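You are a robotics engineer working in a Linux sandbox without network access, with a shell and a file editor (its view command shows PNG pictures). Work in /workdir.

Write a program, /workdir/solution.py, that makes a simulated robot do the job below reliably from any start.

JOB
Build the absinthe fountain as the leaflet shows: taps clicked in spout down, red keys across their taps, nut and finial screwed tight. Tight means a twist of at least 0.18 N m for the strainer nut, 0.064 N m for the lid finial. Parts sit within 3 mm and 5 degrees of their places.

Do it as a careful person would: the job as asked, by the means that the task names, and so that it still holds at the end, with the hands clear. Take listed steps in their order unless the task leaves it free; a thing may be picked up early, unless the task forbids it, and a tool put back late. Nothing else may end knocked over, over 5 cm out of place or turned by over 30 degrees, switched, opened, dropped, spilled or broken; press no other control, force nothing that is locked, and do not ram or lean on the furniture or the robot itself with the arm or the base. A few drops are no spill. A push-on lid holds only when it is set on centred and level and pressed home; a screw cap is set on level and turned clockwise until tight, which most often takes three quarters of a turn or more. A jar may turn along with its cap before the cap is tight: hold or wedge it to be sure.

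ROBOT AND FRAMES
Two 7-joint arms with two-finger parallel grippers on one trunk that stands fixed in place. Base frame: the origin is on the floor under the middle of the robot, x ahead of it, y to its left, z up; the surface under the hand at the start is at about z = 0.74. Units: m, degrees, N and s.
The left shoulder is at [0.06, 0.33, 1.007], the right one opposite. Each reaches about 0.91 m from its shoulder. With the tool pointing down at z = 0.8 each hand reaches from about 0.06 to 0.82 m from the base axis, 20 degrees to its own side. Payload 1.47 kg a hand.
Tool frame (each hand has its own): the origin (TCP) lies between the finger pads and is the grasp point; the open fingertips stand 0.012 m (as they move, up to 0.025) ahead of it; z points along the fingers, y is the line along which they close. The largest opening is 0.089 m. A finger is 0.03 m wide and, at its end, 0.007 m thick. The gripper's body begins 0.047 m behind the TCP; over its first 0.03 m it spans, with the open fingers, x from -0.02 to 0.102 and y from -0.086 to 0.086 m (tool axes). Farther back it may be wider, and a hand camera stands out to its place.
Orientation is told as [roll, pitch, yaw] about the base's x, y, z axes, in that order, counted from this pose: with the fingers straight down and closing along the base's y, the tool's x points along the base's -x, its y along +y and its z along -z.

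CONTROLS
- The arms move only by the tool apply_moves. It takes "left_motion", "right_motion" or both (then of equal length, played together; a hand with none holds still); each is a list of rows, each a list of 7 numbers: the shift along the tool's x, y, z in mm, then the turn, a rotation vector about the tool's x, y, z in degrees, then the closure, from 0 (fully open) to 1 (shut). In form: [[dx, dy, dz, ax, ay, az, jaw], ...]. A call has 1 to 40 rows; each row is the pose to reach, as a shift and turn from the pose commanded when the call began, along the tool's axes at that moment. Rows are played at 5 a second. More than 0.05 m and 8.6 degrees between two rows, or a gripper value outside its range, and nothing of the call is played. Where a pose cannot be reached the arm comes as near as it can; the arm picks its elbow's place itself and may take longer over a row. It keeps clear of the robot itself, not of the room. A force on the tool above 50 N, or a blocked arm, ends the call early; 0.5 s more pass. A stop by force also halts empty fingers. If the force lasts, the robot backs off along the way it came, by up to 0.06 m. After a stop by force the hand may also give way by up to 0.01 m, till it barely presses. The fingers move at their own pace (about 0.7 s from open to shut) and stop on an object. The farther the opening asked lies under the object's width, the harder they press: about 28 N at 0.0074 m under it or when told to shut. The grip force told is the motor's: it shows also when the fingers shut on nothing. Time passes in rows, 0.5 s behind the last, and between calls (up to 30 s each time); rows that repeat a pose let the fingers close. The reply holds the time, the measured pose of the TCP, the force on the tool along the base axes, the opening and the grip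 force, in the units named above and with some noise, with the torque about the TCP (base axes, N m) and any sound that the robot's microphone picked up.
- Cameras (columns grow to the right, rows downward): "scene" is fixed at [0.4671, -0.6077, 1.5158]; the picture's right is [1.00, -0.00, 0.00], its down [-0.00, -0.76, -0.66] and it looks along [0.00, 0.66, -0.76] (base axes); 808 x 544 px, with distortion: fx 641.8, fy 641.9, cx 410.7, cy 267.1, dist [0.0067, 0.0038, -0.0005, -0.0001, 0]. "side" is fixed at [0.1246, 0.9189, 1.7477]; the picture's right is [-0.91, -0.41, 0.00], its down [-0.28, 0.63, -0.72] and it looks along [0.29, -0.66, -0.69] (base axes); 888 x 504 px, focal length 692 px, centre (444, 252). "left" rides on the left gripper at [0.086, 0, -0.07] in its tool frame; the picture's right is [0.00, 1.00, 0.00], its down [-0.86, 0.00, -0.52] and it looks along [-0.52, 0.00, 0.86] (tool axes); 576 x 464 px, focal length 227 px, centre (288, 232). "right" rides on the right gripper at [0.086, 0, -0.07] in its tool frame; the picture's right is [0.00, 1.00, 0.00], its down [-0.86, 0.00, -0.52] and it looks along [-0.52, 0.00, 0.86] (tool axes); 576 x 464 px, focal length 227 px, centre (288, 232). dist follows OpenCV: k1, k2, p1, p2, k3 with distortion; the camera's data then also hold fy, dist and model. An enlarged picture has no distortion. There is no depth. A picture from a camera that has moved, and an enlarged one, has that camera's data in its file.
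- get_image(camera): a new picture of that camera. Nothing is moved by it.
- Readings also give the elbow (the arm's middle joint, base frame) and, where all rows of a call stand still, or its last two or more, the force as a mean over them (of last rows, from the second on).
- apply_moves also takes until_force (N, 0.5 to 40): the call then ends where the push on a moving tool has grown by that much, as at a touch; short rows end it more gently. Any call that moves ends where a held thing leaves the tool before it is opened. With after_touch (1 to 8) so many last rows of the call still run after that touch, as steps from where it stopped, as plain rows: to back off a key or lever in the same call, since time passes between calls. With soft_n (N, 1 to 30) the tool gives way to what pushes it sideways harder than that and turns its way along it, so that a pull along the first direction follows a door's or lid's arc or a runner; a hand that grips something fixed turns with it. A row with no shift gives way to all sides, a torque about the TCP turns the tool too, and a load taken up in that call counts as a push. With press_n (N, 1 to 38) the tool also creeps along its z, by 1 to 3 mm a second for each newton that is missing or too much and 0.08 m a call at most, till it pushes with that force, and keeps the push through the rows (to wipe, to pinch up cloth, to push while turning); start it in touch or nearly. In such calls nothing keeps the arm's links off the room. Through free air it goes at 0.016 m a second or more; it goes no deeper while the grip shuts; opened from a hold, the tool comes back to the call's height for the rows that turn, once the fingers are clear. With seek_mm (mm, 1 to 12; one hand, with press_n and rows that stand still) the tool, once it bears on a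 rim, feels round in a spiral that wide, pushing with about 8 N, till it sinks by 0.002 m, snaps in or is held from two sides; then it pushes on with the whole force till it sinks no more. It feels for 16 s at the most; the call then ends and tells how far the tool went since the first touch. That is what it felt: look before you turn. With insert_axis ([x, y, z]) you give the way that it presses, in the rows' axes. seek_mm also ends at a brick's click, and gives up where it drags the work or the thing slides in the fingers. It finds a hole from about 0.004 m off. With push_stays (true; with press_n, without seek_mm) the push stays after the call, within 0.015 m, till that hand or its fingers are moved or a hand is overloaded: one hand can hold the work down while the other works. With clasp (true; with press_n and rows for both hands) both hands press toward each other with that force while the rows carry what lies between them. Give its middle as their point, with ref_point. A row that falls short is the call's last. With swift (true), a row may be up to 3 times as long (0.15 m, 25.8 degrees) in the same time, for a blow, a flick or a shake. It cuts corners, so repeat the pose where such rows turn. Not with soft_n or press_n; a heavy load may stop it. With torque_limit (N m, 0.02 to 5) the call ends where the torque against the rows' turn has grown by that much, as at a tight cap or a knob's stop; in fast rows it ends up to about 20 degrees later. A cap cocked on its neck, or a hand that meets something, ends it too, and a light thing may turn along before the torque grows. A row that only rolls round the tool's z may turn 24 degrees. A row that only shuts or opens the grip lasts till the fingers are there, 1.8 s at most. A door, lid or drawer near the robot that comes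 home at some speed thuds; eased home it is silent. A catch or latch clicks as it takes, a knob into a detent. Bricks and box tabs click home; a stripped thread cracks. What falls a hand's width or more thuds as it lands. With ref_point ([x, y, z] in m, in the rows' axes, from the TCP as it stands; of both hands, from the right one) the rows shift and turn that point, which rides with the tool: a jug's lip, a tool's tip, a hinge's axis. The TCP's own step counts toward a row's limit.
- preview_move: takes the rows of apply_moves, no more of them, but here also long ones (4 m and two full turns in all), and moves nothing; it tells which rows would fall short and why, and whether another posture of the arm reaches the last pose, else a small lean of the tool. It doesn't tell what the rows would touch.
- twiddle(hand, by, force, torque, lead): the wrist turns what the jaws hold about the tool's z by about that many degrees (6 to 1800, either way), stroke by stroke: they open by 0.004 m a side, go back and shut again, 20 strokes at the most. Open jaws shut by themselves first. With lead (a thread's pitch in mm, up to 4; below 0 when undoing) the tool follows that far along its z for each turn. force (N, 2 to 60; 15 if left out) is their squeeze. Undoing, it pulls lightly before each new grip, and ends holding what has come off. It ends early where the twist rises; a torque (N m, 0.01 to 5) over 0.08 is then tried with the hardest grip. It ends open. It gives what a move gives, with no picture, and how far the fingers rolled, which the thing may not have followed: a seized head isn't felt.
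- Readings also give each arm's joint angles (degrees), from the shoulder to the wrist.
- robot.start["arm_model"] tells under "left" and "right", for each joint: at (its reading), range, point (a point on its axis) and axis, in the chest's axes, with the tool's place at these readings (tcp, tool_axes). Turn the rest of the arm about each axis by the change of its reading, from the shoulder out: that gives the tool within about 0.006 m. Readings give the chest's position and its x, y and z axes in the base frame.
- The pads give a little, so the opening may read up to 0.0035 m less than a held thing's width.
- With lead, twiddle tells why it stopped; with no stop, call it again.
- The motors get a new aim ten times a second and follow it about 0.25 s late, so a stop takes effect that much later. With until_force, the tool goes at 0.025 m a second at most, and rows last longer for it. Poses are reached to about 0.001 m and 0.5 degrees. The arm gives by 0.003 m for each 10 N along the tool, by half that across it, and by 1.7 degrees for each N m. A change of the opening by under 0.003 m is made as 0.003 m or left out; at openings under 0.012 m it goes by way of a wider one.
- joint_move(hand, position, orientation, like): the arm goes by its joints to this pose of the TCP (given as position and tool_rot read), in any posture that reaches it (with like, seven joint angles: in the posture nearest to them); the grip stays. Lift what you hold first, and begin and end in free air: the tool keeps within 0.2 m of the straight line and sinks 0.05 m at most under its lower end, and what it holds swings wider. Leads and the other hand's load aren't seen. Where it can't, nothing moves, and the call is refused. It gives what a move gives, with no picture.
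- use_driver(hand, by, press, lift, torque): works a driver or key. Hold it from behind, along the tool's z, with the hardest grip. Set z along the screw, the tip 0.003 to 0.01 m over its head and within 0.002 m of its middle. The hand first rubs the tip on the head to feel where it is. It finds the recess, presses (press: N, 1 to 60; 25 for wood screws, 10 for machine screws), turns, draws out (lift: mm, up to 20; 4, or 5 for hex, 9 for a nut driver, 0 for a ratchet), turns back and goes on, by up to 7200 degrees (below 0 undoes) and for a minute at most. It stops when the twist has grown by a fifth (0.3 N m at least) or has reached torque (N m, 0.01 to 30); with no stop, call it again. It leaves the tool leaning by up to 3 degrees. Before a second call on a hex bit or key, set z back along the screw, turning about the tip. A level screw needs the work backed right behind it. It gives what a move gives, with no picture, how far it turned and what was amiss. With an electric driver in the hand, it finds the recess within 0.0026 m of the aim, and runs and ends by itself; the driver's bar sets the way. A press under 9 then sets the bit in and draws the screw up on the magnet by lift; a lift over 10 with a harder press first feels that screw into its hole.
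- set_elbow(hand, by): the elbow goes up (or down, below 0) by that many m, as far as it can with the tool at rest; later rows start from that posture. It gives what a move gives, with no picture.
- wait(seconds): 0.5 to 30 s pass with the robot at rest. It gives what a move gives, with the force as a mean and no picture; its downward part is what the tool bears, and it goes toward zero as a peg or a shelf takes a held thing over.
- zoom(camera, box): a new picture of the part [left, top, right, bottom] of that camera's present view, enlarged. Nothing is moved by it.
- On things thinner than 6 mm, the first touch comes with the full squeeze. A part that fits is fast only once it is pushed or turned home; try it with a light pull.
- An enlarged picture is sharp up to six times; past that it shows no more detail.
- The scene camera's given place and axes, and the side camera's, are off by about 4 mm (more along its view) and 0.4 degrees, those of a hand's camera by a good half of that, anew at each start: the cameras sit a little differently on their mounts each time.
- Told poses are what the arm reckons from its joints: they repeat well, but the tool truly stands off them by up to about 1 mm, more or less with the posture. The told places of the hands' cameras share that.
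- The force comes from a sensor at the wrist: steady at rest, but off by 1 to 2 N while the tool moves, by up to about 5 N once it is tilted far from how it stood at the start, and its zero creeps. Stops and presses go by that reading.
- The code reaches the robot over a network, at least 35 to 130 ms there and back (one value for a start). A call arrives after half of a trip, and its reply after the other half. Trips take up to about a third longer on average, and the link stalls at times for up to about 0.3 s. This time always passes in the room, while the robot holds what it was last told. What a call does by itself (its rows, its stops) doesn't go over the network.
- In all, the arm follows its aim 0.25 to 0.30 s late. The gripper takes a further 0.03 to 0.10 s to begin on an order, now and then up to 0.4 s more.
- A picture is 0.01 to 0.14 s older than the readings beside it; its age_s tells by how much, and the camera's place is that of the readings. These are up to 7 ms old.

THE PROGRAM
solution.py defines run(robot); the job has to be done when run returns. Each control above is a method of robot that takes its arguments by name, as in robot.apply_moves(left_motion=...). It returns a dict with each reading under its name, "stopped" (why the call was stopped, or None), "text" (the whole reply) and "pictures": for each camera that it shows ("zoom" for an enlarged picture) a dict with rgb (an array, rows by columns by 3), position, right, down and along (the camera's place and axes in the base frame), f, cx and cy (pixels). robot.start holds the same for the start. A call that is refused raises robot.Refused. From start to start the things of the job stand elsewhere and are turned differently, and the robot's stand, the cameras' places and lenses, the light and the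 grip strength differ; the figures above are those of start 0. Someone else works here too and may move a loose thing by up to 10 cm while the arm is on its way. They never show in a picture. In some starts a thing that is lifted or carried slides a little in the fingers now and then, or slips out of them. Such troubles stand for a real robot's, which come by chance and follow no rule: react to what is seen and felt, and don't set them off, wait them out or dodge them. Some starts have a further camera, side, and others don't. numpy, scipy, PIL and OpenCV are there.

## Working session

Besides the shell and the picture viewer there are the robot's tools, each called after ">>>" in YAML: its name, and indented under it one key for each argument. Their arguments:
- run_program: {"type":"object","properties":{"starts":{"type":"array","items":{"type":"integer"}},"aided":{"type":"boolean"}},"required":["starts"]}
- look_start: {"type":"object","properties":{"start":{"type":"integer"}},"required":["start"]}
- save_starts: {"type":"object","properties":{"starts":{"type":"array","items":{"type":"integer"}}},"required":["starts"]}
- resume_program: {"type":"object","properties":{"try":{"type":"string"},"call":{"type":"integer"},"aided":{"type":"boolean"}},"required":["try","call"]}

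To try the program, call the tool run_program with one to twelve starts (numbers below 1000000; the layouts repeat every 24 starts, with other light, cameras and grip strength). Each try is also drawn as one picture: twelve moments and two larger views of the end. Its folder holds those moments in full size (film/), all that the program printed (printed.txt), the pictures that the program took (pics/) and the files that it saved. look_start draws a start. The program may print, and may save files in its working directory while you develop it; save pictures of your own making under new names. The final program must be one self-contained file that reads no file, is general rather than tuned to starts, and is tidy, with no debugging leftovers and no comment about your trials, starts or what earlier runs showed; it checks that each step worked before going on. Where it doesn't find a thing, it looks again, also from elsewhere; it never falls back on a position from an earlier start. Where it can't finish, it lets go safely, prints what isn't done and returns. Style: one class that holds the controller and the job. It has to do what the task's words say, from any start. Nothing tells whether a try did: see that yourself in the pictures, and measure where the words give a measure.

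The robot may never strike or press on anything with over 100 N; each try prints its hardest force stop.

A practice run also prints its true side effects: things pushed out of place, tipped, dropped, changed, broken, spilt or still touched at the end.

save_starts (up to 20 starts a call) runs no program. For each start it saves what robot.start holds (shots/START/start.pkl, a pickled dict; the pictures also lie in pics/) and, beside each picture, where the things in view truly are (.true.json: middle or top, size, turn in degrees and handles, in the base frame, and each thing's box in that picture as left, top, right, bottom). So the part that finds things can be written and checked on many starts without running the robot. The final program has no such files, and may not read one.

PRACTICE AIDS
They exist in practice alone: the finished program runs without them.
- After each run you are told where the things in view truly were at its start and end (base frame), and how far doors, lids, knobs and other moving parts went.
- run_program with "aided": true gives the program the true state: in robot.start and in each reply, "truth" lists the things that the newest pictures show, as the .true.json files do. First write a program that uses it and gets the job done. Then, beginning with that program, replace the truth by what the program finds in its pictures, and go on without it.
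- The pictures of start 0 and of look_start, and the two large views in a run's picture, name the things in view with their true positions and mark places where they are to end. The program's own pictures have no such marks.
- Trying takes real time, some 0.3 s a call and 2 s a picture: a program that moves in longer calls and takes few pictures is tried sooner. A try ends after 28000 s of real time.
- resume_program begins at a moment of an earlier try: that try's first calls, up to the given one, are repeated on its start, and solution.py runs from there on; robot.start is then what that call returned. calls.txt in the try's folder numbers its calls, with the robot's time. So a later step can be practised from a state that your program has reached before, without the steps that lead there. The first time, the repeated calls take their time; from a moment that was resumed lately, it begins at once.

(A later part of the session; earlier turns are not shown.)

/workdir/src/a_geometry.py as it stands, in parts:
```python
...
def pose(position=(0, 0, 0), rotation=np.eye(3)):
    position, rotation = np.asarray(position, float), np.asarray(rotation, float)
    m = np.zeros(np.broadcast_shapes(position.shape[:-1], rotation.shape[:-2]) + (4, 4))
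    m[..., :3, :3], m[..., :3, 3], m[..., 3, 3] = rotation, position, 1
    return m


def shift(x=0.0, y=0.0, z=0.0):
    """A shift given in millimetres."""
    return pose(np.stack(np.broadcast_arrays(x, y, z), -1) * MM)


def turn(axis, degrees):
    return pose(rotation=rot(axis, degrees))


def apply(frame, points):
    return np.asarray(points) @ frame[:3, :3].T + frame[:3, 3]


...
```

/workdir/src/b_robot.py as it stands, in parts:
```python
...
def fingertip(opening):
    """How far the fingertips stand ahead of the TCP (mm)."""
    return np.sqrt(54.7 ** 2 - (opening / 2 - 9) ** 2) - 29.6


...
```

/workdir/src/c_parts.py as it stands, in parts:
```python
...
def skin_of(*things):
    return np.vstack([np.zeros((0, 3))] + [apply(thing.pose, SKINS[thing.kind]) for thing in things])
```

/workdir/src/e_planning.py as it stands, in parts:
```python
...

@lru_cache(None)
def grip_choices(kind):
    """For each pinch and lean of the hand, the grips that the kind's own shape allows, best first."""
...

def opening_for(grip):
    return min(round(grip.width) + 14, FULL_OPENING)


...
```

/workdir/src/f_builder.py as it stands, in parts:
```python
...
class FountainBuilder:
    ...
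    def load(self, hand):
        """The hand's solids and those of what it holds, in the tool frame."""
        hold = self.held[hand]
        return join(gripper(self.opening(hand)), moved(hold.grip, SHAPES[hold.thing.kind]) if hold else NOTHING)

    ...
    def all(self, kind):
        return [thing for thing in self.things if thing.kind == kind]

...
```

```bash
kill -- -$(cat /tmp/bash_jobs.1000/cb37c491a7c8/pid); cd /workdir; sed -n 1,290p src/f_builder.py
```

```text
# ---------------------------------------------------------------- the controller and the job

class Setback(Exception):
    """Something went wrong that calls for a fresh look and another try."""


def make_seat(parent, mate, hover, rise=25.0, outward=Z):
    """Where a thing belongs on its parent. It is lined up hover mm farther out, and gets there from rise mm higher."""
    return Record(parent=parent, mate=mate, hover=hover, rise=rise, outward=outward)


def leads(seat):
    """Shifts from a seat to places along the way to it."""
    out = seat.parent.pose[:3, :3] @ seat.outward * seat.hover * MM
    return [out * t for t in np.linspace(0, 1, int(seat.hover / 45) + 2)[1:]] + [out + Z * seat.rise * MM]


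LIFT = [Z * 45 * MM]


class FountainBuilder:
    def __init__(self, robot):
        self.robot, self.reading = robot, robot.start
        self.random = np.random.default_rng(0)
        self.cameras = {}
        self.held = {hand: None for hand in HANDS}
        self.jaws = {hand: FULL_OPENING for hand in HANDS}
        self.things = []
        self.area = np.array(WORKSPACE)
        self.clutter = cells(WORKSPACE, 15 * MM, TABLE + 0.2).reshape(-1, 3)
        self.doubt = 0.0

    # ------------------------------------------------------------ readings

    def tool(self, hand):
        turned = Rotation.from_euler("xyz", self.reading[hand + "_tool_rot"], degrees=True).as_matrix()
        return pose(self.reading[hand + "_position"], turned @ DOWN)

    def joints(self, hand):
        return np.array(self.reading[hand + "_joint angles"], float)

    def opening(self, hand):
        return min(round(self.reading[hand + "_grip_width"] / MM), FULL_OPENING)

    def force(self, hand):
        return np.array(self.reading[hand + "_ft_force"])

    def command(self, control, **arguments):
        """Calls a control, keeps its readings and notices what has left a hand. Tells whether it was stopped."""
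        try:
            self.reading = getattr(self.robot, control)(**arguments)
        except self.robot.Refused as refusal:
            raise Setback(f"{control} was refused: {refusal}") from refusal
        stopped = self.reading["stopped"] or ""
        for hand, hold in self.held.items():
            if hold:
                hold.thing.pose = self.tool(hand) @ hold.grip
                if self.opening(hand) < 2 or ("left the tool" in stopped and hand in stopped):
                    self.held[hand] = None
                    raise Setback(f"the {hold.thing.kind} slipped out of the {hand} hand")
        return bool(stopped)

    def rest(self, seconds=0.5):
        self.command("wait", seconds=seconds)

    # ------------------------------------------------------------ moving

    def rows(self, hand, tools, opening):
        here = self.tool(hand)
        closure = float(np.clip(1 - opening / FULL_OPENING, 0, 1))
        return [[*(d / MM).tolist(), *r.tolist(), closure] for d, r in (difference(here, tool) for tool in tools)]

    def move(self, hand, goal, step=15 * MM, swing=5.0, **options):
        """Moves the tool straight to the goal, with the grip as it is. Tells whether it was stopped."""
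        tools = between(self.tool(hand), goal, step, swing)
        opening = self.jaws[hand]
        for first in range(0, len(tools), 40):
            part = between(self.tool(hand), tools[:first + 40][-1], 1.2 * step, 1.2 * swing) if first else tools[:40]
            if self.command("apply_moves", **{hand + "_motion": self.rows(hand, part[-40:], opening)}, **options):
                return True
        return False

    def set_jaws(self, hand, opening):
        if opening:
            self.held[hand] = None
        self.jaws[hand] = opening
        self.command("apply_moves", **{hand + "_motion": self.rows(hand, [self.tool(hand)] * 2, opening)})

    def world(self, hand, without=None, extra=()):
        """The points that this hand has to keep off."""
        own = self.held[hand] and self.held[hand].thing
        things = [thing for thing in self.things if thing is not own and thing is not without]
        other = OTHER[hand]
        return cKDTree(np.vstack([self.clutter, skin_of(*things), arm_skin(other, self.joints(other), self.opening(other)), *extra]))

    def load(self, hand):
        """The hand's solids and those of what it holds, in the tool frame."""
        hold = self.held[hand]
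        return join(gripper(self.opening(hand)), moved(hold.grip, SHAPES[hold.thing.kind]) if hold else NOTHING)

    def travel(self, hand, joints):
        """Takes the arm to a posture, round everything that is known."""
        way = route(hand, self.joints(hand), joints, self.load(hand), self.world(hand), self.random)
        if way is None:
            raise Setback(f"no way for the {hand} arm")
        for goal in way:
            start = self.joints(hand)
            count = int(np.ceil((np.abs(goal - start) / (35, 35, 50, 45, 60, 60, 120)).max() - 0.005))
            for q in np.linspace(start, goal, count + 1)[1:]:
                tool = forward(hand, q)[0]
                turned = Rotation.from_matrix(tool[:3, :3] @ DOWN).as_euler("xyz", degrees=True)
                if self.command("joint_move", hand=hand, position=tool[:3, 3].tolist(), orientation=turned.tolist(), like=q.tolist()):
                    raise Setback(f"the {hand} arm was stopped on its way")

    def park(self, hand):
        out_of_the_way = pose((0.36, 0.48 * SIDE[hand], 1.12), rot(2, 180 + 20 * SIDE[hand]) @ rot(1, 10) @ DOWN)
        self.travel(hand, follow(hand, out_of_the_way[None, None])[1][0, 0])

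    def release(self, hand, grip):
        """Lets go and backs off along the fingers."""
        self.set_jaws(hand, opening_for(grip))
        if self.move(hand, self.tool(hand) @ shift(z=-BACK_OFF), step=8 * MM):
            raise Setback(f"the {hand} hand was caught as it drew back")

    # ------------------------------------------------------------ looking

    def picture(self, hand, points=None):
        """A view from a hand's camera: all that it sees, or enlarged on the points."""
        self.rest()
        lens = self.robot.start["pictures"][hand]
        size = np.array(lens["rgb"].shape[1::-1], float)
        camera = self.tool(hand) @ self.cameras.get(hand, CAMERA)
        centre, half = size / 2, size / 2
        if points is not None:
            seen = apply(np.linalg.inv(camera), points)
            pixels = seen[:, :2] / np.maximum(seen[:, 2:], 0.02) * lens["f"] + (lens["cx"], lens["cy"])
            half = half * np.clip(((np.ptp(pixels, axis=0) + 24) / size).max(), 1 / 6, 1)
            centre = np.clip((pixels.min(0) + pixels.max(0)) / 2, half, size - half)
        frame = np.clip(np.r_[centre - half, centre + half], 0, np.r_[size, size])
        picture = self.robot.zoom(camera=hand, box=frame.tolist())["pictures"]["zoom"]
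        other = OTHER[hand]
        hands = join(moved(self.tool(hand), gripper(self.opening(hand))[:14]), moved(self.tool(other), gripper(self.opening(other))))
        view = make_view(picture, camera, hands)
        view.hands = hands
        return view

    def measure(self, views, things, bodies):
        """Fits the bodies of these things to the views, in which the other things may hide them."""
        others = opaque(solids_of(*[thing for thing in self.things if not any(thing is own for own in things)]))
        for view in views:
            view.blockers = join(view.hands, others)
        fit(views, bodies, 1.5 * MM)

    def calibrate(self, hand):
        """Finds where the camera sits on the hand, from how it sees the open pads."""
        tool, skin = self.tool(hand), surface(pads(FULL_OPENING))
        views = [self.picture(hand, apply(tool, skin[skin[:, 1] * side > 0])) for side in (-1, 1)]
        for view in views:
            view.camera, view.eye, view.blockers = CAMERA, CAMERA[:3, 3], NOTHING
        body = make_body(pads(FULL_OPENING), np.eye(4), 2.5, 0)
        fit(views, [body], 0)
        self.cameras[hand] = np.linalg.inv(body.pose) @ CAMERA if body.quality > 0.45 else CAMERA

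    def aim_camera(self, hand, centre, directions, costs, distances, world):
        """Takes the camera to the best place from which it sees the centre from one of the directions."""
        spans, rolls, tips = np.array(list(product(distances, np.arange(0, 360, 30), (0, 20)))).T
        solids = gripper(FULL_OPENING)
        here = self.joints(hand)

        def from_direction(i):
            d = directions[i]
            facing = pose(centre, rot(2, heading(d)) @ rot(1, angle(d, Z) + 180))
            tools = facing @ shift(z=-spans / MM) @ turn(2, rolls) @ turn(0, -tips) @ np.linalg.inv(CAMERA)
            strain, joints = follow(hand, tools[:, None])
            strain += costs[i] + 6 * (spans - min(distances)) + tips / 100 + np.abs(joints[:, 0] - here).sum(1) / 1000

            def check(k):
                return Record(cost=strain[k], joints=joints[k, 0]) if room(hand, joints[k, 0], solids, world) > 0.9 * AMPLE else None

            return cheapest(strain, check, 12)

        best = cheapest(costs + 0.3, from_direction)
        if not best:
            raise Setback(f"the {hand} camera finds no place to look from")
        self.travel(hand, best.joints)
        if self.jaws[hand] < FULL_OPENING:
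            self.set_jaws(hand, FULL_OPENING)

    def watch(self, hand, marks, other_eye=None, extra=()):
        """Takes the camera to where it sees the marks (points, by thing) well, and from another side than the other eye."""
        centre = np.vstack([points for _, points in marks]).mean(0)
        directions = np.array([rot(2, a) @ rot(1, -e) @ X for a, e in product(range(0, 360, 20), (18, 30, 45, 60))])
        costs = 0.5 * np.abs(directions[:, 2] - 0.5) + self.doubt * self.random.random(len(directions))
        if other_eye is not None:
            costs += 4 * (1 - np.sin(np.radians(angle(directions, other_eye - centre))))
        other = moved(self.tool(OTHER[hand]), gripper(self.opening(OTHER[hand])))
        for thing, points in marks:
            near = [t for t in self.things if t is not thing and np.linalg.norm(t.pose[:3, 3] - centre) < 0.3]
            blockers = join(other, opaque(solids_of(*near)))
            points = self.random.permutation(points)[:40]
            shown = np.array([1 - hidden(blockers, centre + 0.2 * d, points, MM).mean() for d in directions])
            costs += 4 * (1 - shown / (shown.max() + 1e-6))
        self.aim_camera(hand, centre, directions, costs, (0.19, 0.24, 0.3), self.world(hand, extra=extra))

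    def overlook(self, hand, spot):
        """A wide view of the table from above the spot."""
        directions = unit(np.array([Z] + list(Z + 0.3 * circle(1, 0, 1))))
        self.aim_camera(hand, np.r_[spot, TABLE], directions, 0.02 * angle(directions, Z), (0.36, 0.42, 0.48), self.world(hand))
        if hand not in self.cameras:
            self.calibrate(hand)
        view = self.picture(hand)
        view.shares, view.open = classify(view), uncovered(view, view.hands)
        return view

    def survey(self):
        """Looks the table over and finds all that isn't built in yet; looks from further places while something is missing."""
        known = [thing for thing in self.things if thing.built]
        views = []
        for attempt in range(3):
            for hand in HANDS:
                self.park(OTHER[hand])
                for spot in ((0.72, 0.22), (0.56, 0.03), (0.46, 0.25)):
                    jitter = self.random.uniform(-0.08, 0.08, 2) * (attempt > 0 or self.doubt > 0)
                    views.append(self.overlook(hand, np.multiply(spot, (1, SIDE[hand])) + jitter))
            self.area = table_top(views)
            self.things = known + recognise(views, self.area, known)
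            if not self.things:
                continue
            self.clutter = find_clutter(views, self.area, self.things)
            if all(len(self.all(kind)) == COUNT.get(kind, 1) for kind in SHAPES):
                break
        self.park(HANDS[-1])

    def all(self, kind):
        return [thing for thing in self.things if thing.kind == kind]

    def relocate(self, thing, at):
        """Corrects a thing's pose, and that of everything built together with it."""
        change = at @ np.linalg.inv(thing.pose)
        for other in self.things:
            if other is thing or (thing.built and other.built):
                other.pose = change @ other.pose

    def confirm(self, hand, thing):
        """Takes a close look at a thing on the table before it is picked up."""
        view = self.picture(hand, skin_of(thing))
        bodies = [on_table(make_thing(thing.kind, at), 3, 8) for at in [thing.pose] + thing.rivals]
        for body in bodies:
            self.measure([view], [thing], [body])
        best = max(bodies, key=lambda body: body.quality + 0.04 * (body is bodies[0]))
        if best.quality < 0.4:
            raise Setback(f"the {thing.kind} isn't where it was")
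        thing.pose, thing.rivals = best.pose, []
        return best is bodies[0]

    # ------------------------------------------------------------ handling

    def supports(self):
        """The things close over which the pads may have to reach."""
        return cKDTree(skin_of(*[thing for thing in self.things if "holder" in thing.kind or (thing.built and thing.kind == "hub")]))

    def options(self, kind, chosen, place, way, without=None):
        """The stances of both hands for these grips on a thing at this place."""
        return {key: stance for hand in HANDS
                for key, stance in stances(hand, chosen, place @ SYMMETRY[kind], way, self.world(hand, without)).items()}

    def seatings(self, thing, chosen, seat):
        return self.options(thing.kind, chosen, seat.parent.pose @ seat.mate, leads(seat), thing)

    def choose(self, things, seats):
        """Shares the things out to the seats and gives the plan for the hardest pair; None if none can go straight there."""
        kind = things[0].kind
        picks = [self.options(kind, grips(kind, [thing.pose], self.supports()), thing.pose, LIFT) for thing in things]
        chosen = list({id(pick.grip): pick.grip for found in picks for pick in found.values()}.values())
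        puts = [self.seatings(things[0], chosen, seat) for seat in seats]
        plans = {(i, j): pairs(picks[i], puts[j]) for i in range(len(things)) for j in range(len(seats))}
        costs = np.full((len(things), len(seats)), 50.0)
        for (i, j), found in plans.items():
            for plan in found:
                plan.thing, plan.seat = things[i], seats[j]
                plan.cost += self.doubt * self.random.random()
                costs[i, j] = min(costs[i, j], plan.cost)
        for pair in sorted(zip(*linear_sum_assignment(costs)), key=lambda pair: -costs[pair]):
            found = plans[pair]
            best = cheapest([plan.cost for plan in found], lambda k: self.with_backing(found[k]))
            if best:
                return best
        return None
```

```bash
cd /workdir; sed -n 291,560p src/f_builder.py; cat dev/t2.py dev/lib.py dev/show.py
```

```text
    def with_backing(self, plan):
        """The plan with, for a tap, a stance in which the other hand holds the stem against the push."""
        if plan.thing.kind != "tap":
            return plan
        hand, foot = OTHER[plan.put.hand], self.all("foot")[0]
        across = heading(plan.seat.parent.pose[:3, :3] @ plan.seat.outward) + 90
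        askew = np.array([0, -15, 15, 180, 165, 195])
        places = pose(foot.pose[:3, 3], rot(2, across + askew))
        pusher = arm_skin(plan.put.hand, plan.put.joints[0], 20)
        found = stances(hand, grips("foot", places[:1], self.supports()), places, [], self.world(hand, extra=[pusher]))
        plan.backing = min(found.values(), key=lambda stance: stance.cost + stance.grip.cost, default=None)
        if plan.backing:
            plan.backing.place = places[plan.backing.index]
            plan.cost += plan.backing.cost
            return plan
        return None

    def free_spots(self, thing, count):
        """Places on the table with the most room round them, within easy reach."""
        grid = cells(((self.area[0, 0] + 0.07, 0.7), (max(self.area[1, 0] + 0.07, -0.35), 0.35)), 10 * MM, TABLE).reshape(-1, 3)
        others = np.vstack([self.clutter, skin_of(*[other for other in self.things if other is not thing])])
        space = cKDTree(others[:, :2]).query(grid[:, :2])[0] - np.ptp(SKINS[thing.kind]) / 2
        worth = np.minimum(space, 0.06) - 0.1 * np.linalg.norm(grid[:, :2] - (0.5, 0), axis=1)
        worth[space < 12 * MM] = -np.inf
        spots = []
        while len(spots) < count and worth.max() > -np.inf:
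            spots.append(grid[worth.argmax()])
            worth[np.linalg.norm(grid - spots[-1], axis=1) < 0.08] = -np.inf
        return spots

    def stopover(self, thing, seats, rest):
        """A plan to put the thing down in this rest, such that it can be picked up for one of the seats."""
        kind, lying = thing.kind, resting(thing.kind, rest)
        level = pose(Z * TABLE) @ lying
        picks = self.options(kind, grips(kind, [thing.pose, level], self.supports()), thing.pose, LIFT)
        later = grips(kind, [level], self.supports())
        later = list({id(put.grip): put for seat in seats for put in self.seatings(thing, later, seat).values()}.values())
        puts = {key: put for seat in seats for key, put in self.seatings(thing, [put.grip for put in later], seat).items()}
        first = list({id(pick.grip): pick.grip for pick in picks.values()}.values())
        yaws = [0] if rest[0] is UPRIGHT and len(SYMMETRY[kind]) > 4 else np.arange(0, 360, 30)
        plans = []
        for spot, yaw in product(self.free_spots(thing, 4), self.random.permutation(yaws)):
            place = pose(spot, rot(2, yaw)) @ lying
            onward = first and pairs(self.options(kind, [put.grip for put in later], place, LIFT, thing), puts)
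            for plan in pairs(picks, self.options(kind, first, place, [Z * 30 * MM], thing)) if onward else ():
                plan.cost += min(other.cost for other in onward) + self.doubt * self.random.random()
                plan.thing, plan.place = thing, place
                plans.append(plan)
            if len({id(plan.place) for plan in plans}) >= 3:
                break
        return min(plans, key=lambda plan: plan.cost, default=None)

    def close_on(self, hand, tool, grip):
        """Brings the open pads to the tool pose and shuts them."""
        self.move(hand, tool @ shift(z=-BACK_OFF + 5))
        self.set_jaws(hand, opening_for(grip))
        stopped = self.move(hand, tool @ shift(z=-8), step=5 * MM, until_force=6)
        stopped = stopped or self.move(hand, tool, step=2 * MM, until_force=6)
        if stopped and np.linalg.norm(difference(self.tool(hand), tool)[0]) > 2 * MM:
            raise Setback(f"the {hand} hand met something before it could grip")
        self.set_jaws(hand, 0)
        if not -4 < self.opening(hand) - grip.width < 3:
            raise Setback(f"the {hand} hand closed to {self.opening(hand)} mm instead of {grip.width}")

    def take(self, plan):
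        """Picks a thing up from the table. Tells whether it did; a close look may call for another plan."""
        thing, hand, grip = plan.thing, plan.pick.hand, plan.pick.grip
        self.travel(hand, plan.pick.joints[2])
        self.set_jaws(hand, 50)
        if not self.confirm(hand, thing):
            return False
        thing.pose = thing.pose @ SYMMETRY[thing.kind][plan.pick.index]
        self.close_on(hand, thing.pose @ grip.tool, grip)
        self.held[hand] = Record(thing=thing, grip=np.linalg.inv(grip.tool))
        if self.move(hand, pose(LIFT[0]) @ self.tool(hand), step=6 * MM):
            raise Setback(f"the {thing.kind} doesn't lift freely")
        return True

    def carried(self, hand):
        """What a hand holds, to be fitted: it may have slid and turned between the pads."""
        hold = self.held[hand]
        return make_body(SHAPES[hold.thing.kind], hold.thing.pose, (2.5, 0.6, 2.5), (1.5, 4, 2.5), self.tool(hand)[:3, :3],
                         apply(np.linalg.inv(hold.grip), (0, 0, 0.015)))

    def put_down(self, plan):
        """Sets the held thing down on the table."""
        hand, thing = plan.put.hand, plan.thing
        self.travel(hand, plan.put.joints[-1])
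        self.watch(OTHER[hand], [(thing, skin_of(thing))], apply(self.tool(hand), CAMERA[:3, 3]),
                   [arm_skin(hand, q, self.opening(hand)) for q in plan.put.joints])
        body = self.carried(hand)
        self.measure([self.picture(h, skin_of(thing)) for h in (hand, OTHER[hand])], [thing], [body])
        if body.quality > 0.35:
            self.held[hand].grip = np.linalg.inv(self.tool(hand)) @ body.pose
        goal = plan.place @ SYMMETRY[thing.kind][plan.put.index] @ np.linalg.inv(self.held[hand].grip)
        self.move(hand, pose(Z * 8 * MM) @ goal, step=4 * MM, until_force=5)
        self.move(hand, pose(Z * -3 * MM) @ goal, step=MM, until_force=3)
        self.release(hand, plan.put.grip)
        thing.pose = plan.place

    def fetch(self, kind, seats):
        """Gets a thing of this kind into a hand, with a grip that suits one of the seats, and gives the plan."""
        for _ in range(5):
            for hand in HANDS:
                self.park(hand)
            things = [thing for thing in self.all(kind) if not thing.built]
            if not things:
                raise Setback(f"no {kind} was found")
            plan = self.choose(things, seats)
            if plan:
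                if self.take(plan):
                    return plan
                continue
            rests = sorted((rest for rest in RESTS[kind] if not rest[1]), key=lambda rest: rest[0] is not UPRIGHT)
            plan = next(filter(None, (self.stopover(thing, seats, rest) for thing in things for rest in rests)), None)
            if not plan:
                raise Setback(f"no hand can get at the {kind}")
            if self.take(plan):
                self.put_down(plan)
        raise Setback(f"the {kind} won't lie so that it can be fitted")

    def seat_pose(self, plan, out=0.0):
        """The tool pose that has the held thing so many mm out from its seat."""
        seat = plan.seat
        mate = pose(seat.outward * out * MM) @ seat.mate @ SYMMETRY[plan.thing.kind][plan.put.index]
        return seat.parent.pose @ mate @ np.linalg.inv(self.held[plan.put.hand].grip)

    def line_up(self, plan):
        """Brings the held thing before its seat and corrects it by what both cameras see."""
        hand, seat, thing = plan.put.hand, plan.seat, plan.thing
        parent, other, hold = seat.parent, OTHER[hand], self.held[hand]
        self.travel(hand, plan.put.joints[-1])
        own, theirs = skin_of(thing), skin_of(parent)
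        gaps = cKDTree(own).query(theirs)[0]
        theirs = theirs[gaps < gaps.min() + 30 * MM]
        gaps = cKDTree(theirs).query(own)[0]
        self.watch(other, [(thing, own[gaps < gaps.min() + 30 * MM]), (parent, theirs)], apply(self.tool(hand), CAMERA[:3, 3]),
                   [arm_skin(hand, q, self.opening(hand)) for q in plan.put.joints])
        for attempt in range(5):
            views = [self.picture(h, np.vstack([skin_of(thing), theirs])) for h in (hand, other)]
            carried = self.carried(hand)
            fixed = make_body(SHAPES[parent.kind], parent.pose, (2, 2, 0.6), (0, 0, 2), pivot=np.zeros(3))
            self.measure(views, [thing, parent], [fixed, carried])
            if min(carried.quality, fixed.quality) < 0.35:
                raise Setback(f"the {thing.kind} and the {parent.kind} aren't seen as they should be")
            hold.grip = np.linalg.inv(self.tool(hand)) @ carried.pose
            self.relocate(parent, fixed.pose)
            goal = self.seat_pose(plan, seat.hover)
            d, r = difference(carried.pose, goal @ hold.grip)
            self.move(hand, goal, step=6 * MM, swing=3)
            if np.linalg.norm(d) < 0.8 * MM and np.linalg.norm(r) < 1.5:
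                return
        raise Setback(f"the {thing.kind} can't be lined up")

    def short(self, plan):
        """How many mm the held thing is short of its seat."""
        outward = plan.seat.parent.pose[:3, :3] @ plan.seat.outward
        return (self.tool(plan.put.hand) - self.seat_pose(plan))[:3, 3] @ outward / MM

    def feed(self, plan, force, out=-1.5):
        """Moves the held thing toward its seat till it meets this force; tells how many mm it is still short."""
        self.move(plan.put.hand, self.seat_pose(plan, out), step=2 * MM, until_force=force)
        return self.short(plan)

    def let_be(self, plan):
        """Lets go of a seated thing and checks by a picture that it sits in its place."""
        hand, thing, seat = plan.put.hand, plan.thing, plan.seat
        self.release(hand, plan.put.grip)
        thing.pose = place = seat.parent.pose @ seat.mate @ SYMMETRY[thing.kind][plan.put.index]
        views = [self.picture(h, skin_of(thing)) for h in (hand, OTHER[hand])]
        body = make_body(SHAPES[thing.kind], place, 1.5, (1, 1, 3))
        self.measure(views, [thing], [body])
        d, r = difference(place, body.pose)
        self.report(f"{thing.kind} seated, off by {np.round(d / MM, 1)} mm {np.round(r, 1)} deg, quality {body.quality:.2f}")
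        thing.built = True

    # ------------------------------------------------------------ the steps

    def read_foot(self):
        """Takes a close look at the stem from two sides, to learn how its square is turned."""
        foot = self.all("foot")[0]
        top = skin_of(foot)
        top = top[top[:, 2] > TABLE + 0.125]
        self.watch("left", [(foot, top)])
        self.watch("right", [(foot, top)], apply(self.tool("left"), CAMERA[:3, 3]))
        views = [self.picture(hand, top) for hand in HANDS]
        bodies = [make_body(SHAPES["foot"], pose(foot.pose[:3, 3], rot(2, yaw)), (2, 2, 0.6), (0, 0, 6)) for yaw in range(0, 90, 15)]
        for body in bodies:
            self.measure(views, [foot], [body])
        foot.pose, foot.built = max(bodies, key=lambda body: body.quality).pose, True

    def set_on(self, kind, seats):
        """Lowers a thing onto its seat."""
        plan = self.fetch(kind, seats)
        self.line_up(plan)
        short = self.feed(plan, 5)
        if short > 2:
            raise Setback(f"the {kind} stops {short:.0f} mm short of its seat")
        self.let_be(plan)
        return plan

    def click_in(self, seats):
        """Pushes a tap into a socket while the other hand holds the stem."""
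        plan = self.fetch("tap", seats)
        hand, other, foot = plan.put.hand, plan.backing.hand, self.all("foot")[0]
        self.line_up(plan)
        short = self.feed(plan, 3, 5)
        if short > 8:
            raise Setback("the tap doesn't enter its socket")
        self.travel(other, plan.backing.joints[2])
        body = make_body(SHAPES["foot"], foot.pose, (2, 2, 0.6), 0)
        top = skin_of(foot)
        self.measure([self.picture(other, top[top[:, 2] > TABLE + 0.16])], [foot], [body])
        self.close_on(other, pose(body.pose[:3, 3], plan.backing.place[:3, :3]) @ plan.backing.grip.tool, plan.backing.grip)
        inward = -plan.seat.parent.pose[:3, :3] @ plan.seat.outward
        zero = self.force(hand)
        for _ in range(30):
            self.command("apply_moves", **{h + "_motion": self.rows(h, [pose(inward * step * MM) @ self.tool(h)] * 2, 0)
                                           for h, step in ((hand, 0.9), (other, -0.6))})
            push = (zero - self.force(hand)) @ inward
            if "snap" in self.reading["text"] or push > 44:
                break
        for _ in range(4):
            push = (zero - self.force(hand)) @ inward
            if abs(push) > 2.5:
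                self.command("apply_moves", **{h + "_motion": self.rows(h, [pose(inward * step * push * MM) @ self.tool(h)] * 2, 0)
                                               for h, step in ((hand, -0.18), (other, 0.15))})
        self.release(other, plan.backing.grip)
        self.let_be(plan)
        return plan

    def report(self, text):
        print(f"{self.reading['clock']:.0f} s: {text}")

    def fill(self, step, seats):
        """Repeats a step till all the seats are taken."""
        while seats:
            taken = step(seats).seat
            seats = [seat for seat in seats if seat is not taken]

    def build(self):
        self.survey()
        self.read_foot()
        foot = self.all("foot")[0]
        self.set_on("sleeve", [make_seat(foot, shift(z=40), 159)])
        self.set_on("hub", [make_seat(foot, shift(z=140), 59)])
        hub = self.all("hub")[0]
        self.fill(self.click_in, [make_seat(hub, turn(2, a) @ shift(70.5, 0, 13) @ turn(2, 180), 18, 35, rot(2, a) @ X) for a in (0, 90, 180, 270)])
        self.fill(lambda seats: self.set_on("key", seats), [make_seat(tap, shift(z=-4) @ turn(2, 90), 19) for tap in self.all("tap")])
        self.set_on("seal", [make_seat(foot, shift(z=170), 29)])
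        self.set_on("bowl", [make_seat(foot, shift(z=178), 21)])


def run(robot):
    FountainBuilder(robot).build()
from lib import *
import time
class Fake: pass
def builder(s):
    r=Fake(); r.start={}; b=FountainBuilder(r)
    for h in HANDS:
        T=pose((0.36, 0.48 * SIDE[h], 1.12), rot(2, 180 + 20 * SIDE[h]) @ rot(1, 10) @ DOWN); q=follow(h,T[None,None])[1][0,0]
        r.start.update({h+'_joint angles':q,h+'_grip_width':0.0887})
    b.things,b.area,b.clutter=pickle.load(open(f'/workdir/tmp/world{s}.pkl','rb'))
    h=b.all('hub')[0]
    if h.pose[2,2]<0: h.pose=h.rivals[0]
    return b
def lean(T): return round(angle(T[:3,2],-Z))
if __name__=='__main__':
  for s in map(int,sys.argv[1:]):
    b=builder(s); foot=b.all('foot')[0]; foot.pose=pose(foot.pose[:3,3]); out=[]; t0=time.time()
    d=lambda p:f"{p.pick.hand[0]}{p.pick.grip.width:.0f}/{lean(p.pick.tool)}/{lean(p.put.tool)}={p.cost:.1f}"
    def do(k,seats):
        out.append(k+':')
        while seats:
            T=[t for t in b.all(k) if not t.built]
            if not T: break
            p=b.choose(T,seats)
            if not p:
                t1=time.time()
                rests = sorted((rest for rest in RESTS[k] if not rest[1]), key=lambda rest: rest[0] is not UPRIGHT)
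                q=next(filter(None, (b.stopover(t, seats, rest) for t in T for rest in rests)), None) if k!='tap' else None
                if q: out.append(f'[{d(q)} {q.place[2,2]:.0f} {time.time()-t1:.0f}s]'); q.thing.pose=q.place; p=b.choose(T,seats)
            out.append(d(p)+(f'(b{lean(p.backing.tool)} {heading(p.seat.outward):.0f})' if k=='tap' else '') if p else 'NONE')
            t,seat=(p.thing,p.seat) if p else (T[0],seats[0])
            t.pose=seat.parent.pose@seat.mate; t.built=True; seats=[x for x in seats if x is not seat]
    g=lambda k:b.all(k)[0]
    do('sleeve',[make_seat(foot,shift(z=40),159)]); do('hub',[make_seat(foot,shift(z=140),59)])
    do('tap',[make_seat(g('hub'),turn(2,a)@shift(70.5,0,13)@turn(2,180),18,35,rot(2,a)@X) for a in (0,90,180,270)])
    do('key',[make_seat(t,shift(z=-4)@turn(2,90),19) for t in b.all('tap')])
    do('seal',[make_seat(foot,shift(z=170),29)]); do('bowl',[make_seat(foot,shift(z=178),21)]); do('nut',[make_seat(foot,shift(z=183),16,75)])
    do('lid',[make_seat(foot,shift(z=257),11)]); do('finial',[make_seat(g('lid'),shift(z=39),16)])
    print(s,np.round(foot.pose[:2,3],2),' '.join(out),f'{time.time()-t0:.0f}s',flush=True)
import glob,pickle,json,sys
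sys.path.insert(0,'/workdir/dev')
from show import sheet
for f in sorted(glob.glob('/workdir/src/[a-f]_*.py')): exec(compile(open(f).read(),f,'exec'))
def loadp(f): return pickle.load(open(f,'rb'))
def toolof(P,h):
    L=P['read']; return pose(L[h+'_position'],Rotation.from_euler('xyz',L[h+'_tool_rot'],degrees=True).as_matrix()@DOWN)
def camof(P): return pose(P['position'],np.stack([P['right'],P['down'],P['along']],1))
def proj(P,pts,C=None):
    C=camof(P) if C is None else C
    p=(pts-C[:3,3])@C[:3,:3]; return p[...,:2]/p[...,2:]*P['f']+[P['cx'],P['cy']]
def draw(P,solids,C=None,sc=1,gain=1,col=(0,255,0),im=None,sp=1*MM):
    C=camof(P) if C is None else C
    if im is None: im=cv2.resize((255*(P['rgb']/255.)**(1/gain)).astype(np.uint8),None,fx=sc,fy=sc,interpolation=cv2.INTER_CUBIC)
    p,t=edges(solids,C[:3,3],sp); p=p[(p-C[:3,3])@C[:3,2]>0.01]
    for u,v in proj(P,p,C)*sc:
        if 0<=u<im.shape[1] and 0<=v<im.shape[0]: im[int(v),int(u)]=col
    return im
NONE=np.zeros(0,SOLID)
def drawv(v,P,solids,sc=1,gain=1.3,col=(0,255,0),im=None,sp=1*MM,block=None):
    if im is None: im=cv2.resize((255*(P['rgb']/255.)**(1/gain)).astype(np.uint8),None,fx=sc,fy=sc,interpolation=cv2.INTER_CUBIC)
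    p,t=edges(solids,v.eye,sp); p=p[(p-v.eye)@v.camera[:3,2]>0.01]
    p=p[~hidden(v.blockers if block is None else block,v.eye,p,0.3*MM)]
    for u,w in (project(v,p)+0.5)*sc:
        if 0<=u<im.shape[1] and 0<=w<im.shape[0]: im[int(w),int(u)]=col
    return im
CAL0={'left':np.array([-0.61,-1.97,-2.69]),'right':np.array([3.69,-0.21,-4.07])}
def oldview(P,h,w=None,cal=CAL0):
    C=camof(P); T=C@np.linalg.inv(CAMERA); C=T@shift(*-cal[h])@CAMERA
    return make_view(P,C,NONE if w is None else moved(T,gripper(w)[:12]))
def rect(v,P,T,u,w,ppm,grid=5,gain=1.5,solids=None):
    """picture resampled on the plane x-z of frame T; u,w limits in mm"""
    U,W=np.meshgrid(np.arange(u[0],u[1],1/ppm),np.arange(w[1],w[0],-1/ppm))
    px=project(v,apply(T,np.stack([U,0*U,W],-1)*MM))
    src=(255*(P['rgb']/255.)**(1/gain)).astype(np.uint8)
    im=cv2.remap(src,px[...,0],px[...,1],cv2.INTER_CUBIC)
    if solids is not None:
        p,t=edges(solids,v.eye,0.4*MM); p=p[~hidden(v.blockers,v.eye,p,0.3*MM)]; Ti=np.linalg.inv(T); e=apply(Ti,v.eye); q=apply(Ti,p); q=e+(q-e)*(e[1]/(e[1]-q[:,1]))[:,None]
        for a,b in zip((q[:,0]/MM-u[0])*ppm,(w[1]-q[:,2]/MM)*ppm):
            if 0<=a<im.shape[1]-1 and 0<=b<im.shape[0]-1: im[int(b+.5),int(a+.5)]=(0,255,0)
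    for a in range(-200,400,grid):
        for b in range(-200,400,grid):
            x,y=int((a-u[0])*ppm),int((w[1]-b)*ppm)
            if 0<x<im.shape[1]-1 and 0<y<im.shape[0]-1: im[y-1:y+1,x-1:x+1]=(0,255,255) if a%10==0 and b%10==0 else (0,100,255)
        if a%10==0:
            cv2.putText(im,str(a),(int((a-u[0])*ppm)-6,10),0,0.35,(255,255,0),1); cv2.putText(im,str(a),(0,int((w[1]-a)*ppm)+3),0,0.35,(255,255,0),1)
    return im
def facing(v,T): return pose(T[:3,3],rot(2,heading(T[:3,3]-v.eye)-90))
NAMES={'stem sleeve':'sleeve','tap hub':'hub','tap key':'key','bowl seal':'seal','fountain bowl':'bowl','fountain lid':'lid','drip tap':'tap','strainer nut':'nut','lid finial':'finial','tap holder':'tap holder','key holder':'key holder'}
def truth(s): return [t for t in json.load(open(f'/workdir/shots/{s}/pics/000_scene.true.json'))['things'] if t['name'] in NAMES]
def survey(s,run=37):
    out=[]
    for h in HANDS:
        Ps=[loadp(f'/workdir/runs/{run:03d}_start{s}/x_f{h[0]}{i}.pkl') for i in (0,1)]
        b=make_body(pads(88.7),np.eye(4),2.5,0); fit([make_view(P,CAMERA,NONE) for P in Ps],[b],0)
        for i in range(3):
            P=loadp(f'/workdir/runs/{run:03d}_start{s}/x_s{h[0]}{i}.pkl'); T=toolof(P,h)
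            out.append((make_view(P,T@np.linalg.inv(b.pose)@CAMERA,moved(T,gripper(88.7)[:12])),P))
    return out
import sys,pickle,cv2,numpy as np
def sheet(ims,out,cols,sc,names=None):
    W,H=int(ims[0].shape[1]*sc),int(ims[0].shape[0]*sc); o=[]
    for n,i in enumerate(ims):
        if i.ndim==2: i=np.dstack([i]*3)
        k=min(W/i.shape[1],H/i.shape[0]); i=cv2.resize(np.ascontiguousarray(i),(int(i.shape[1]*k),int(i.shape[0]*k)),interpolation=cv2.INTER_AREA)
        c=np.zeros((H,W,3),np.uint8); c[:i.shape[0],:i.shape[1]]=i
        if names: cv2.putText(c,str(names[n]),(3,12),0,0.42,(255,255,0),1)
        o.append(c)
    while len(o)%cols: o.append(np.zeros((H,W,3),np.uint8))
    cv2.imwrite(out,np.vstack([np.hstack(o[i:i+cols]) for i in range(0,len(o),cols)])[...,::-1])
if __name__=='__main__':
    fs=sys.argv[4:]
    sheet([pickle.load(open(f,'rb'))['rgb'] for f in fs],sys.argv[1],int(sys.argv[2]),float(sys.argv[3]),[f.split('/')[-2][4:]+' '+f.split('/')[-1][:-4] for f in fs])
```

View /workdir/start0/pics/000_scene.png

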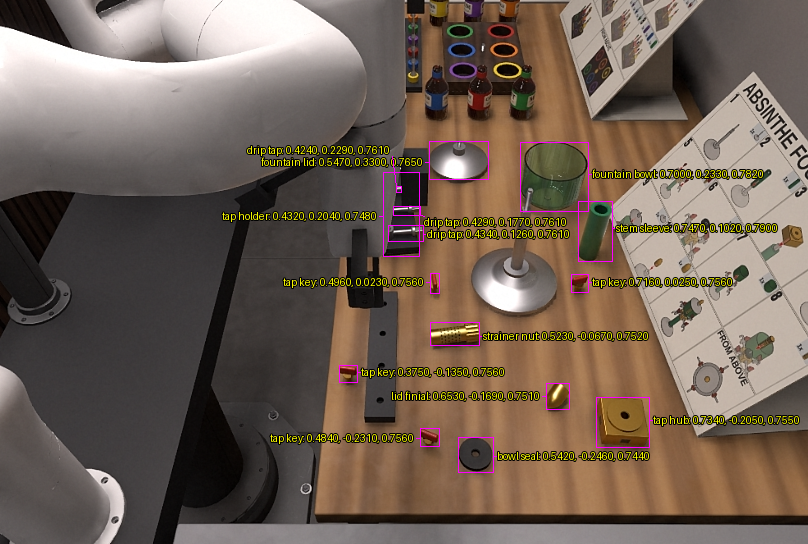

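```bash
cd /workdir; cat > dev/prof.py <<'E'
import sys,cProfile,pstats,signal
sys.path.insert(0,'/workdir/dev')
f=sys.argv[1]; T=int(sys.argv[2]); sys.argv=[f]+sys.argv[3:]
def h(*a): raise KeyboardInterrupt
signal.signal(signal.SIGALRM,h); signal.alarm(T)
p=cProfile.Profile(); p.enable()
try: exec(compile(open(f).read(),f,'exec'),{'__name__':'__main__'})
except KeyboardInterrupt: pass
p.disable(); pstats.Stats(p).sort_stats('cumtime').print_stats(22)
E
python3 dev/prof.py dev/t2.py 90 0 2>&1 | cut -c1-150 | tail -32
```

```text
         15075961 function calls (15057831 primitive calls) in 89.998 seconds

   Ordered by: cumulative time
   List reduced from 2551 to 22 due to restriction <22>

   ncalls  tottime  percall  cumtime  percall filename:lineno(function)
    542/1    0.008    0.000   89.998   89.998 {built-in method builtins.exec}
        1    0.000    0.000   89.998   89.998 dev/t2.py:1(<module>)
        3    0.000    0.000   88.899   29.633 dev/t2.py:18(do)
        3    0.001    0.000   88.898   29.633 /workdir/src/f_builder.py:272(choose)
       10    0.084    0.008   79.669    7.967 /workdir/src/e_planning.py:62(grips)
     1272    0.002    0.000   79.143    0.062 {built-in method builtins.next}
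     1507    0.145    0.000   79.139    0.053 /workdir/src/e_planning.py:72(<genexpr>)
    59160    0.275    0.000   78.994    0.001 /workdir/src/e_planning.py:64(clears)
   118319    0.736    0.000   78.647    0.001 /workdir/src/e_planning.py:65(<genexpr>)
    59227    0.071    0.000   78.614    0.001 {built-in method builtins.all}
    64422   24.754    0.000   69.632    0.001 /workdir/src/e_planning.py:9(room_for)
    62019   20.679    0.000   28.673    0.000 /workdir/src/a_geometry.py:156(distance)
    59165    0.435    0.000   13.027    0.000 /workdir/src/b_robot.py:94(pads)
  954/903    0.014    0.000   12.316    0.014 /workdir/src/e_planning.py:33(cheapest)
       27    0.023    0.001    8.563    0.317 /workdir/src/e_planning.py:80(stances)
       12    0.002    0.000    8.097    0.675 /workdir/src/f_builder.py:264(options)
     1254    0.042    0.000    8.010    0.006 /workdir/src/e_planning.py:94(evaluate)
     5263    0.988    0.000    7.941    0.002 /workdir/src/e_planning.py:19(room)
    62046    7.548    0.000    7.548    0.000 {built-in method numpy._core._multiarray_umath._unique_hash}
   118384    0.947    0.000    6.481    0.000 /workdir/src/a_geometry.py:95(box)
```

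```bash
cd /workdir; python3 - <<'E'
p='src/e_planning.py'; s=open(p).read()
a=s.index('@lru_cache(None)\ndef grip_choices'); b=s.index('def opening_for')
s=s[:a]+'''def struck(points, leaning, offsets, low, high, margin):
    """For each offset (aside, past) of the pads in a leaning frame, whether they meet points that lie low to high mm to a side."""
    x, y, z = apply(np.linalg.inv(leaning), points).T / MM
    near = (np.abs(y) > low) & (np.abs(y) < high) & (z > -40) & (z < 20) & (np.abs(x) < 32)
    return ((np.abs(x[near] - offsets[:, :1]) < 16 + margin) & (z[near] < offsets[:, 1:] + margin)).any(1)


@lru_cache(None)
def grip_choices(kind):
    """For each pinch and lean of the hand, the grips that the kind's own shape allows, best first."""
    choices = []
    for (frame, width, depth), lean in product(PINCHES[kind], np.arange(-180, 180, 5 if kind == "tap" else 10)):
        leaning = frame @ pose(rotation=DOWN) @ turn(1, lean)
        offsets = np.array(list(product(np.arange(-13, 13.1), np.arange(2, depth + 0.1))))
        if kind != "bowl":
            offsets = offsets[~struck(SKINS[kind], leaning, offsets, width / 2 + 1, width / 2 + 8, 0.4)]
        aside, past = offsets.T
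        costs = 4 / np.minimum(15 - np.abs(aside), past) + np.abs(aside) / 20 + (depth - past) / 20
        order = np.argsort(costs)
        tools = leaning @ shift(aside, 0, past - fingertip(width))
        choices.append(Record(leaning=leaning, width=width, offsets=offsets[order], tools=tools[order],
                              grips=[Record(tool=tools[i], width=width, cost=costs[i]) for i in order]))
    return [choice for choice in choices if choice.grips]


def grips(kind, places, supports):
    """The best grip for each pinch and lean with which the pads clear the table and the supports at all the places."""
    best = []
    for choice in grip_choices(kind):
        tools = np.array(places)[:, None] @ choice.tools
        tips = tools[..., 2, :] @ np.array([(x * MM, 0, fingertip(choice.width) * MM, 1) for x in (-16, 16)]).T
        usable = ((tips.min(-1) > TABLE + 1.3 * MM) & (tools[..., 2, 2] < 0)).all(0)
        for place in places if usable.any() else ():
            usable &= ~struck(supports, place @ choice.leaning, choice.offsets, choice.width / 2 - 1.5, choice.width / 2 + 15, 1.5)
        if usable.any():
            best.append(choice.grips[usable.argmax()])
    return best


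'''+s[b:]
open(p,'w').write(s)
p='src/f_builder.py'; s=open(p).read()
s=s.replace('''        return cKDTree(skin_of(*[thing for thing in self.things if "holder" in thing.kind or (thing.built and thing.kind == "hub")]))''','''        return skin_of(*[thing for thing in self.things if "holder" in thing.kind or (thing.built and thing.kind == "hub")])''')
open(p,'w').write(s)
E
(timeout 280 python3 dev/t2.py 0 1 2 3 > tmp/o1 2>&1 &  timeout 280 python3 dev/t2.py 4 5 6 7 > tmp/o2 2>&1; wait); cat tmp/o1 tmp/o2
```

```text
0 [0.62 0.04] sleeve: l32/50/50=2.8 hub: r54/10/10=3.2 tap: l6/15/15=6.9(b80 0) r6/15/15=5.5(b0 -90) l6/0/0=5.7(b60 90) r6/15/15=5.3(b20 180) key: l23/30/30=3.0 l23/0/0=3.0 r23/0/0=2.5 NONE seal: r42/10/10=4.1 bowl: l6/10/10=2.2 nut: NONE lid: l22/10/10=3.1 finial: r23/20/80=4.6 118s
1 [ 0.62 -0.06] sleeve: r32/50/50=2.9 hub: r54/0/0=2.4 tap: r6/15/15=6.7(b80 0) l6/0/0=5.4(b70 90) r6/0/0=5.2(b50 -90) l6/15/15=5.3(b20 180) key: r6/20/20=4.1 r23/10/10=2.6 r23/10/10=2.5 r23/0/0=2.4 seal: r42/0/0=3.4 bowl: l6/20/20=2.2 nut: [r26/48/40=6.8 1 12s] r26/10/10=2.2 lid: l22/20/20=3.7 finial: r23/20/80=5.3 98s
4 [0.62 0.09] sleeve: r32/50/50=3.3 hub: r54/10/10=3.4 tap: l6/15/15=6.7(b80 0) r6/25/25=5.6(b0 -90) l6/5/5=5.8(b50 90) r6/30/30=5.3(b10 180) key: l23/30/30=4.2 r23/10/10=2.8 l23/10/10=2.7 r23/10/10=2.6 seal: r42/10/10=4.5 bowl: l6/0/0=2.1 nut: [r26/48/40=6.6 1 6s] l26/10/10=2.2 lid: l22/10/10=3.0 finial: [r23/0/0=8.3 -0 7s] r23/20/80=4.5 99s
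5 [ 0.62 -0.06] sleeve: r32/50/50=2.8 hub: r54/0/0=2.6 tap: r6/15/15=6.7(b80 0) l6/5/5=5.5(b70 90) r6/20/20=5.2(b10 -90) r6/20/20=5.2(b10 180) key: l23/10/10=2.7 r23/0/0=2.4 r23/0/0=2.3 NONE seal: r42/0/0=3.7 bowl: l6/20/20=2.3 nut: [r26/38/50=6.4 1 10s] r26/10/10=2.2 lid: l22/20/20=3.7 finial: NONE 108s
6 [ 0.72 -0.06] sleeve: r32/50/50=3.1 hub: r54/20/20=3.5 tap: l6/35/35=5.6(b30 90) r6/20/20=5.7(b30 -90) l6/35/35=5.6(b20 180) NONE key: r23/20/20=4.3 r6/20/20=4.2 r23/40/40=3.7 r23/0/0=2.7 seal: r42/20/20=4.6 bowl: l6/30/30=2.8 nut: NONE lid: l22/40/40=4.2 finial: r23/20/80=4.6 61s
```

```bash
cd /workdir; ls runs | tr '\n' ' '; ls runs/037_start6 runs/036_start0 | head -40; python3 -c "
import json
d=json.load(open('shots/6/pics/000_scene.true.json')); print(d.keys())
for t in d['things']: print({k:v for k,v in t.items() if k!='box'})
"; cat dev/mk.sh; cat dev/e30.py
```

```text
002_start0 004_start0 005_start0 006_start0 007_start0 008_start0 009_start0 010_start0 011_start0 012_start0 013_start0 014_start0 015_start0 016_start0 017_start0 018_start0 019_start0 020_start0 021_start0 022_start0 023_start0 024_start0 025_start0 026_start0 027_start0 028_start0 029_start0 030_start0 031_start0 032_start0 033_start0 034_start0 035_start0 036_start0 037_start0 037_start1 037_start2 037_start3 037_start4 037_start5 037_start6 037_start7 runs/036_start0:
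calls.txt
film
film.png
pics
printed.txt
solution.py
x_f2.pkl
x_f2.png

runs/037_start6:
calls.txt
film
film.png
pics
printed.txt
solution.py
x_fl0.pkl
x_fl1.pkl
x_fr0.pkl
x_fr1.pkl
x_sl0.pkl
x_sl1.pkl
x_sl2.pkl
x_sr0.pkl
x_sr1.pkl
x_sr2.pkl
dict_keys(['time_s', 'things'])
{'name': 'stem sleeve', 'centre': [0.59, -0.311, 0.79], 'size': [0.032, 0.032, 0.1], 'yaw': 42.0, 'tilt': 0, 'foot_top_z': [0.74, 0.84]}
{'name': 'tap hub', 'centre': [0.655, 0.103, 0.755], 'size': [0.054, 0.054, 0.03], 'yaw': 155.0, 'tilt': 0, 'foot_top_z': [0.74, 0.77]}
{'name': 'tap key', 'centre': [0.787, -0.214, 0.756], 'size': [0.024, 0.015, 0.032], 'yaw': -76.0, 'tilt': 0, 'foot_top_z': [0.74, 0.772]}
{'name': 'tap key', 'centre': [0.808, -0.323, 0.756], 'size': [0.024, 0.015, 0.032], 'yaw': 28.0, 'tilt': 0, 'foot_top_z': [0.74, 0.772]}
{'name': 'tap key', 'centre': [0.526, -0.314, 0.762], 'size': [0.024, 0.015, 0.032], 'yaw': 166.0, 'tilt': 0, 'foot_top_z': [0.746, 0.778]}
{'name': 'tap key', 'centre': [0.847, -0.221, 0.756], 'size': [0.024, 0.015, 0.032], 'yaw': -85.0, 'tilt': 0, 'foot_top_z': [0.74, 0.772]}
{'name': 'bowl seal', 'centre': [0.605, -0.133, 0.744], 'size': [0.042, 0.042, 0.008], 'yaw': 141.0, 'tilt': 0, 'foot_top_z': [0.74, 0.748]}
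{'name': 'fountain bowl', 'centre': [0.813, 0.167, 0.782], 'size': [0.104, 0.104, 0.085], 'yaw': -122.0, 'tilt': 0, 'foot_top_z': [0.74, 0.825]}
{'name': 'fountain lid', 'centre': [0.65, 0.278, 0.765], 'size': [0.108, 0.108, 0.051], 'yaw': -98.0, 'tilt': 0, 'foot_top_z': [0.74, 0.791]}
{'name': 'drip tap', 'centre': [0.516, 0.16, 0.761], 'size': [0.019, 0.03, 0.09], 'yaw': -81.0, 'tilt': 90, 'foot_top_z': [0.746, 0.776]}
{'name': 'drip tap', 'centre': [0.524, 0.108, 0.761], 'size': [0.019, 0.03, 0.09], 'yaw': -81.0, 'tilt': 90, 'foot_top_z': [0.746, 0.776]}
{'name': 'drip tap', 'centre': [0.533, 0.057, 0.761], 'size': [0.019, 0.03, 0.09], 'yaw': -81.0, 'tilt': 90, 'foot_top_z': [0.746, 0.776]}
{'name': 'drip tap', 'centre': [0.541, 0.006, 0.761], 'size': [0.019, 0.03, 0.09], 'yaw': -81.0, 'tilt': 90, 'foot_top_z': [0.746, 0.776]}
{'name': 'strainer nut', 'centre': [0.678, -0.211, 0.752], 'size': [0.026, 0.026, 0.068], 'yaw': 159.0, 'tilt': 88, 'foot_top_z': [0.738, 0.767]}
{'name': 'lid finial', 'centre': [0.68, -0.266, 0.751], 'size': [0.023, 0.023, 0.033], 'yaw': 140.0, 'tilt': 100, 'foot_top_z': [0.733, 0.768]}
{'name': 'key holder', 'centre': [0.529, -0.233, 0.748], 'size': [0.21, 0.04, 0.016], 'yaw': -92.0, 'tilt': 0, 'foot_top_z': [0.74, 0.756]}
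#!/bin/bash
cat /workdir/dev/kin.py /workdir/dev/y.py /workdir/dev/$1 > /workdir/solution.py
import time
def run(robot):
    y=Y(robot,{'left':0.,'right':0.}); t0=time.time()
    y.say=lambda h:None
    def zoom(h,name,box):
        P=dict(robot.zoom(camera=h,box=box)['pictures']['zoom']); P['read']={k:v for k,v in y.last.items() if k not in('pictures','text')}; P['cam']=h; P['box']=box
        pickle.dump(P,open(f'x_{name}.pkl','wb'))
    park={h:pose([0.36,0.48*SIDE[h],1.1],Qy(180+20*SIDE[h],10)) for h in HANDS}
    for h in HANDS: y.hop(h,park[h])
    for h in HANDS:
        s=SIDE[h]
        for i,(x,yy) in enumerate([(0.48,0.25*s),(0.74,0.25*s),(0.62 if h=='left' else 0.5,0.04*s)]):
            yaw=np.degrees(np.arctan2(yy-0.33*s,x-0.06))
            y.hop(h,y.look(h,[x,yy,0.74],0.36,Qy(180+yaw,31)))
            zoom(h,f's{h[0]}{i}',[0,0,576,464])
            if i==1:
                zoom(h,f'f{h[0]}0',[150,250,270,347]); zoom(h,f'f{h[0]}1',[306,250,426,347])
        y.hop(h,park[h])
    print('clock',y.last['clock'],'real',time.time()-t0)
```

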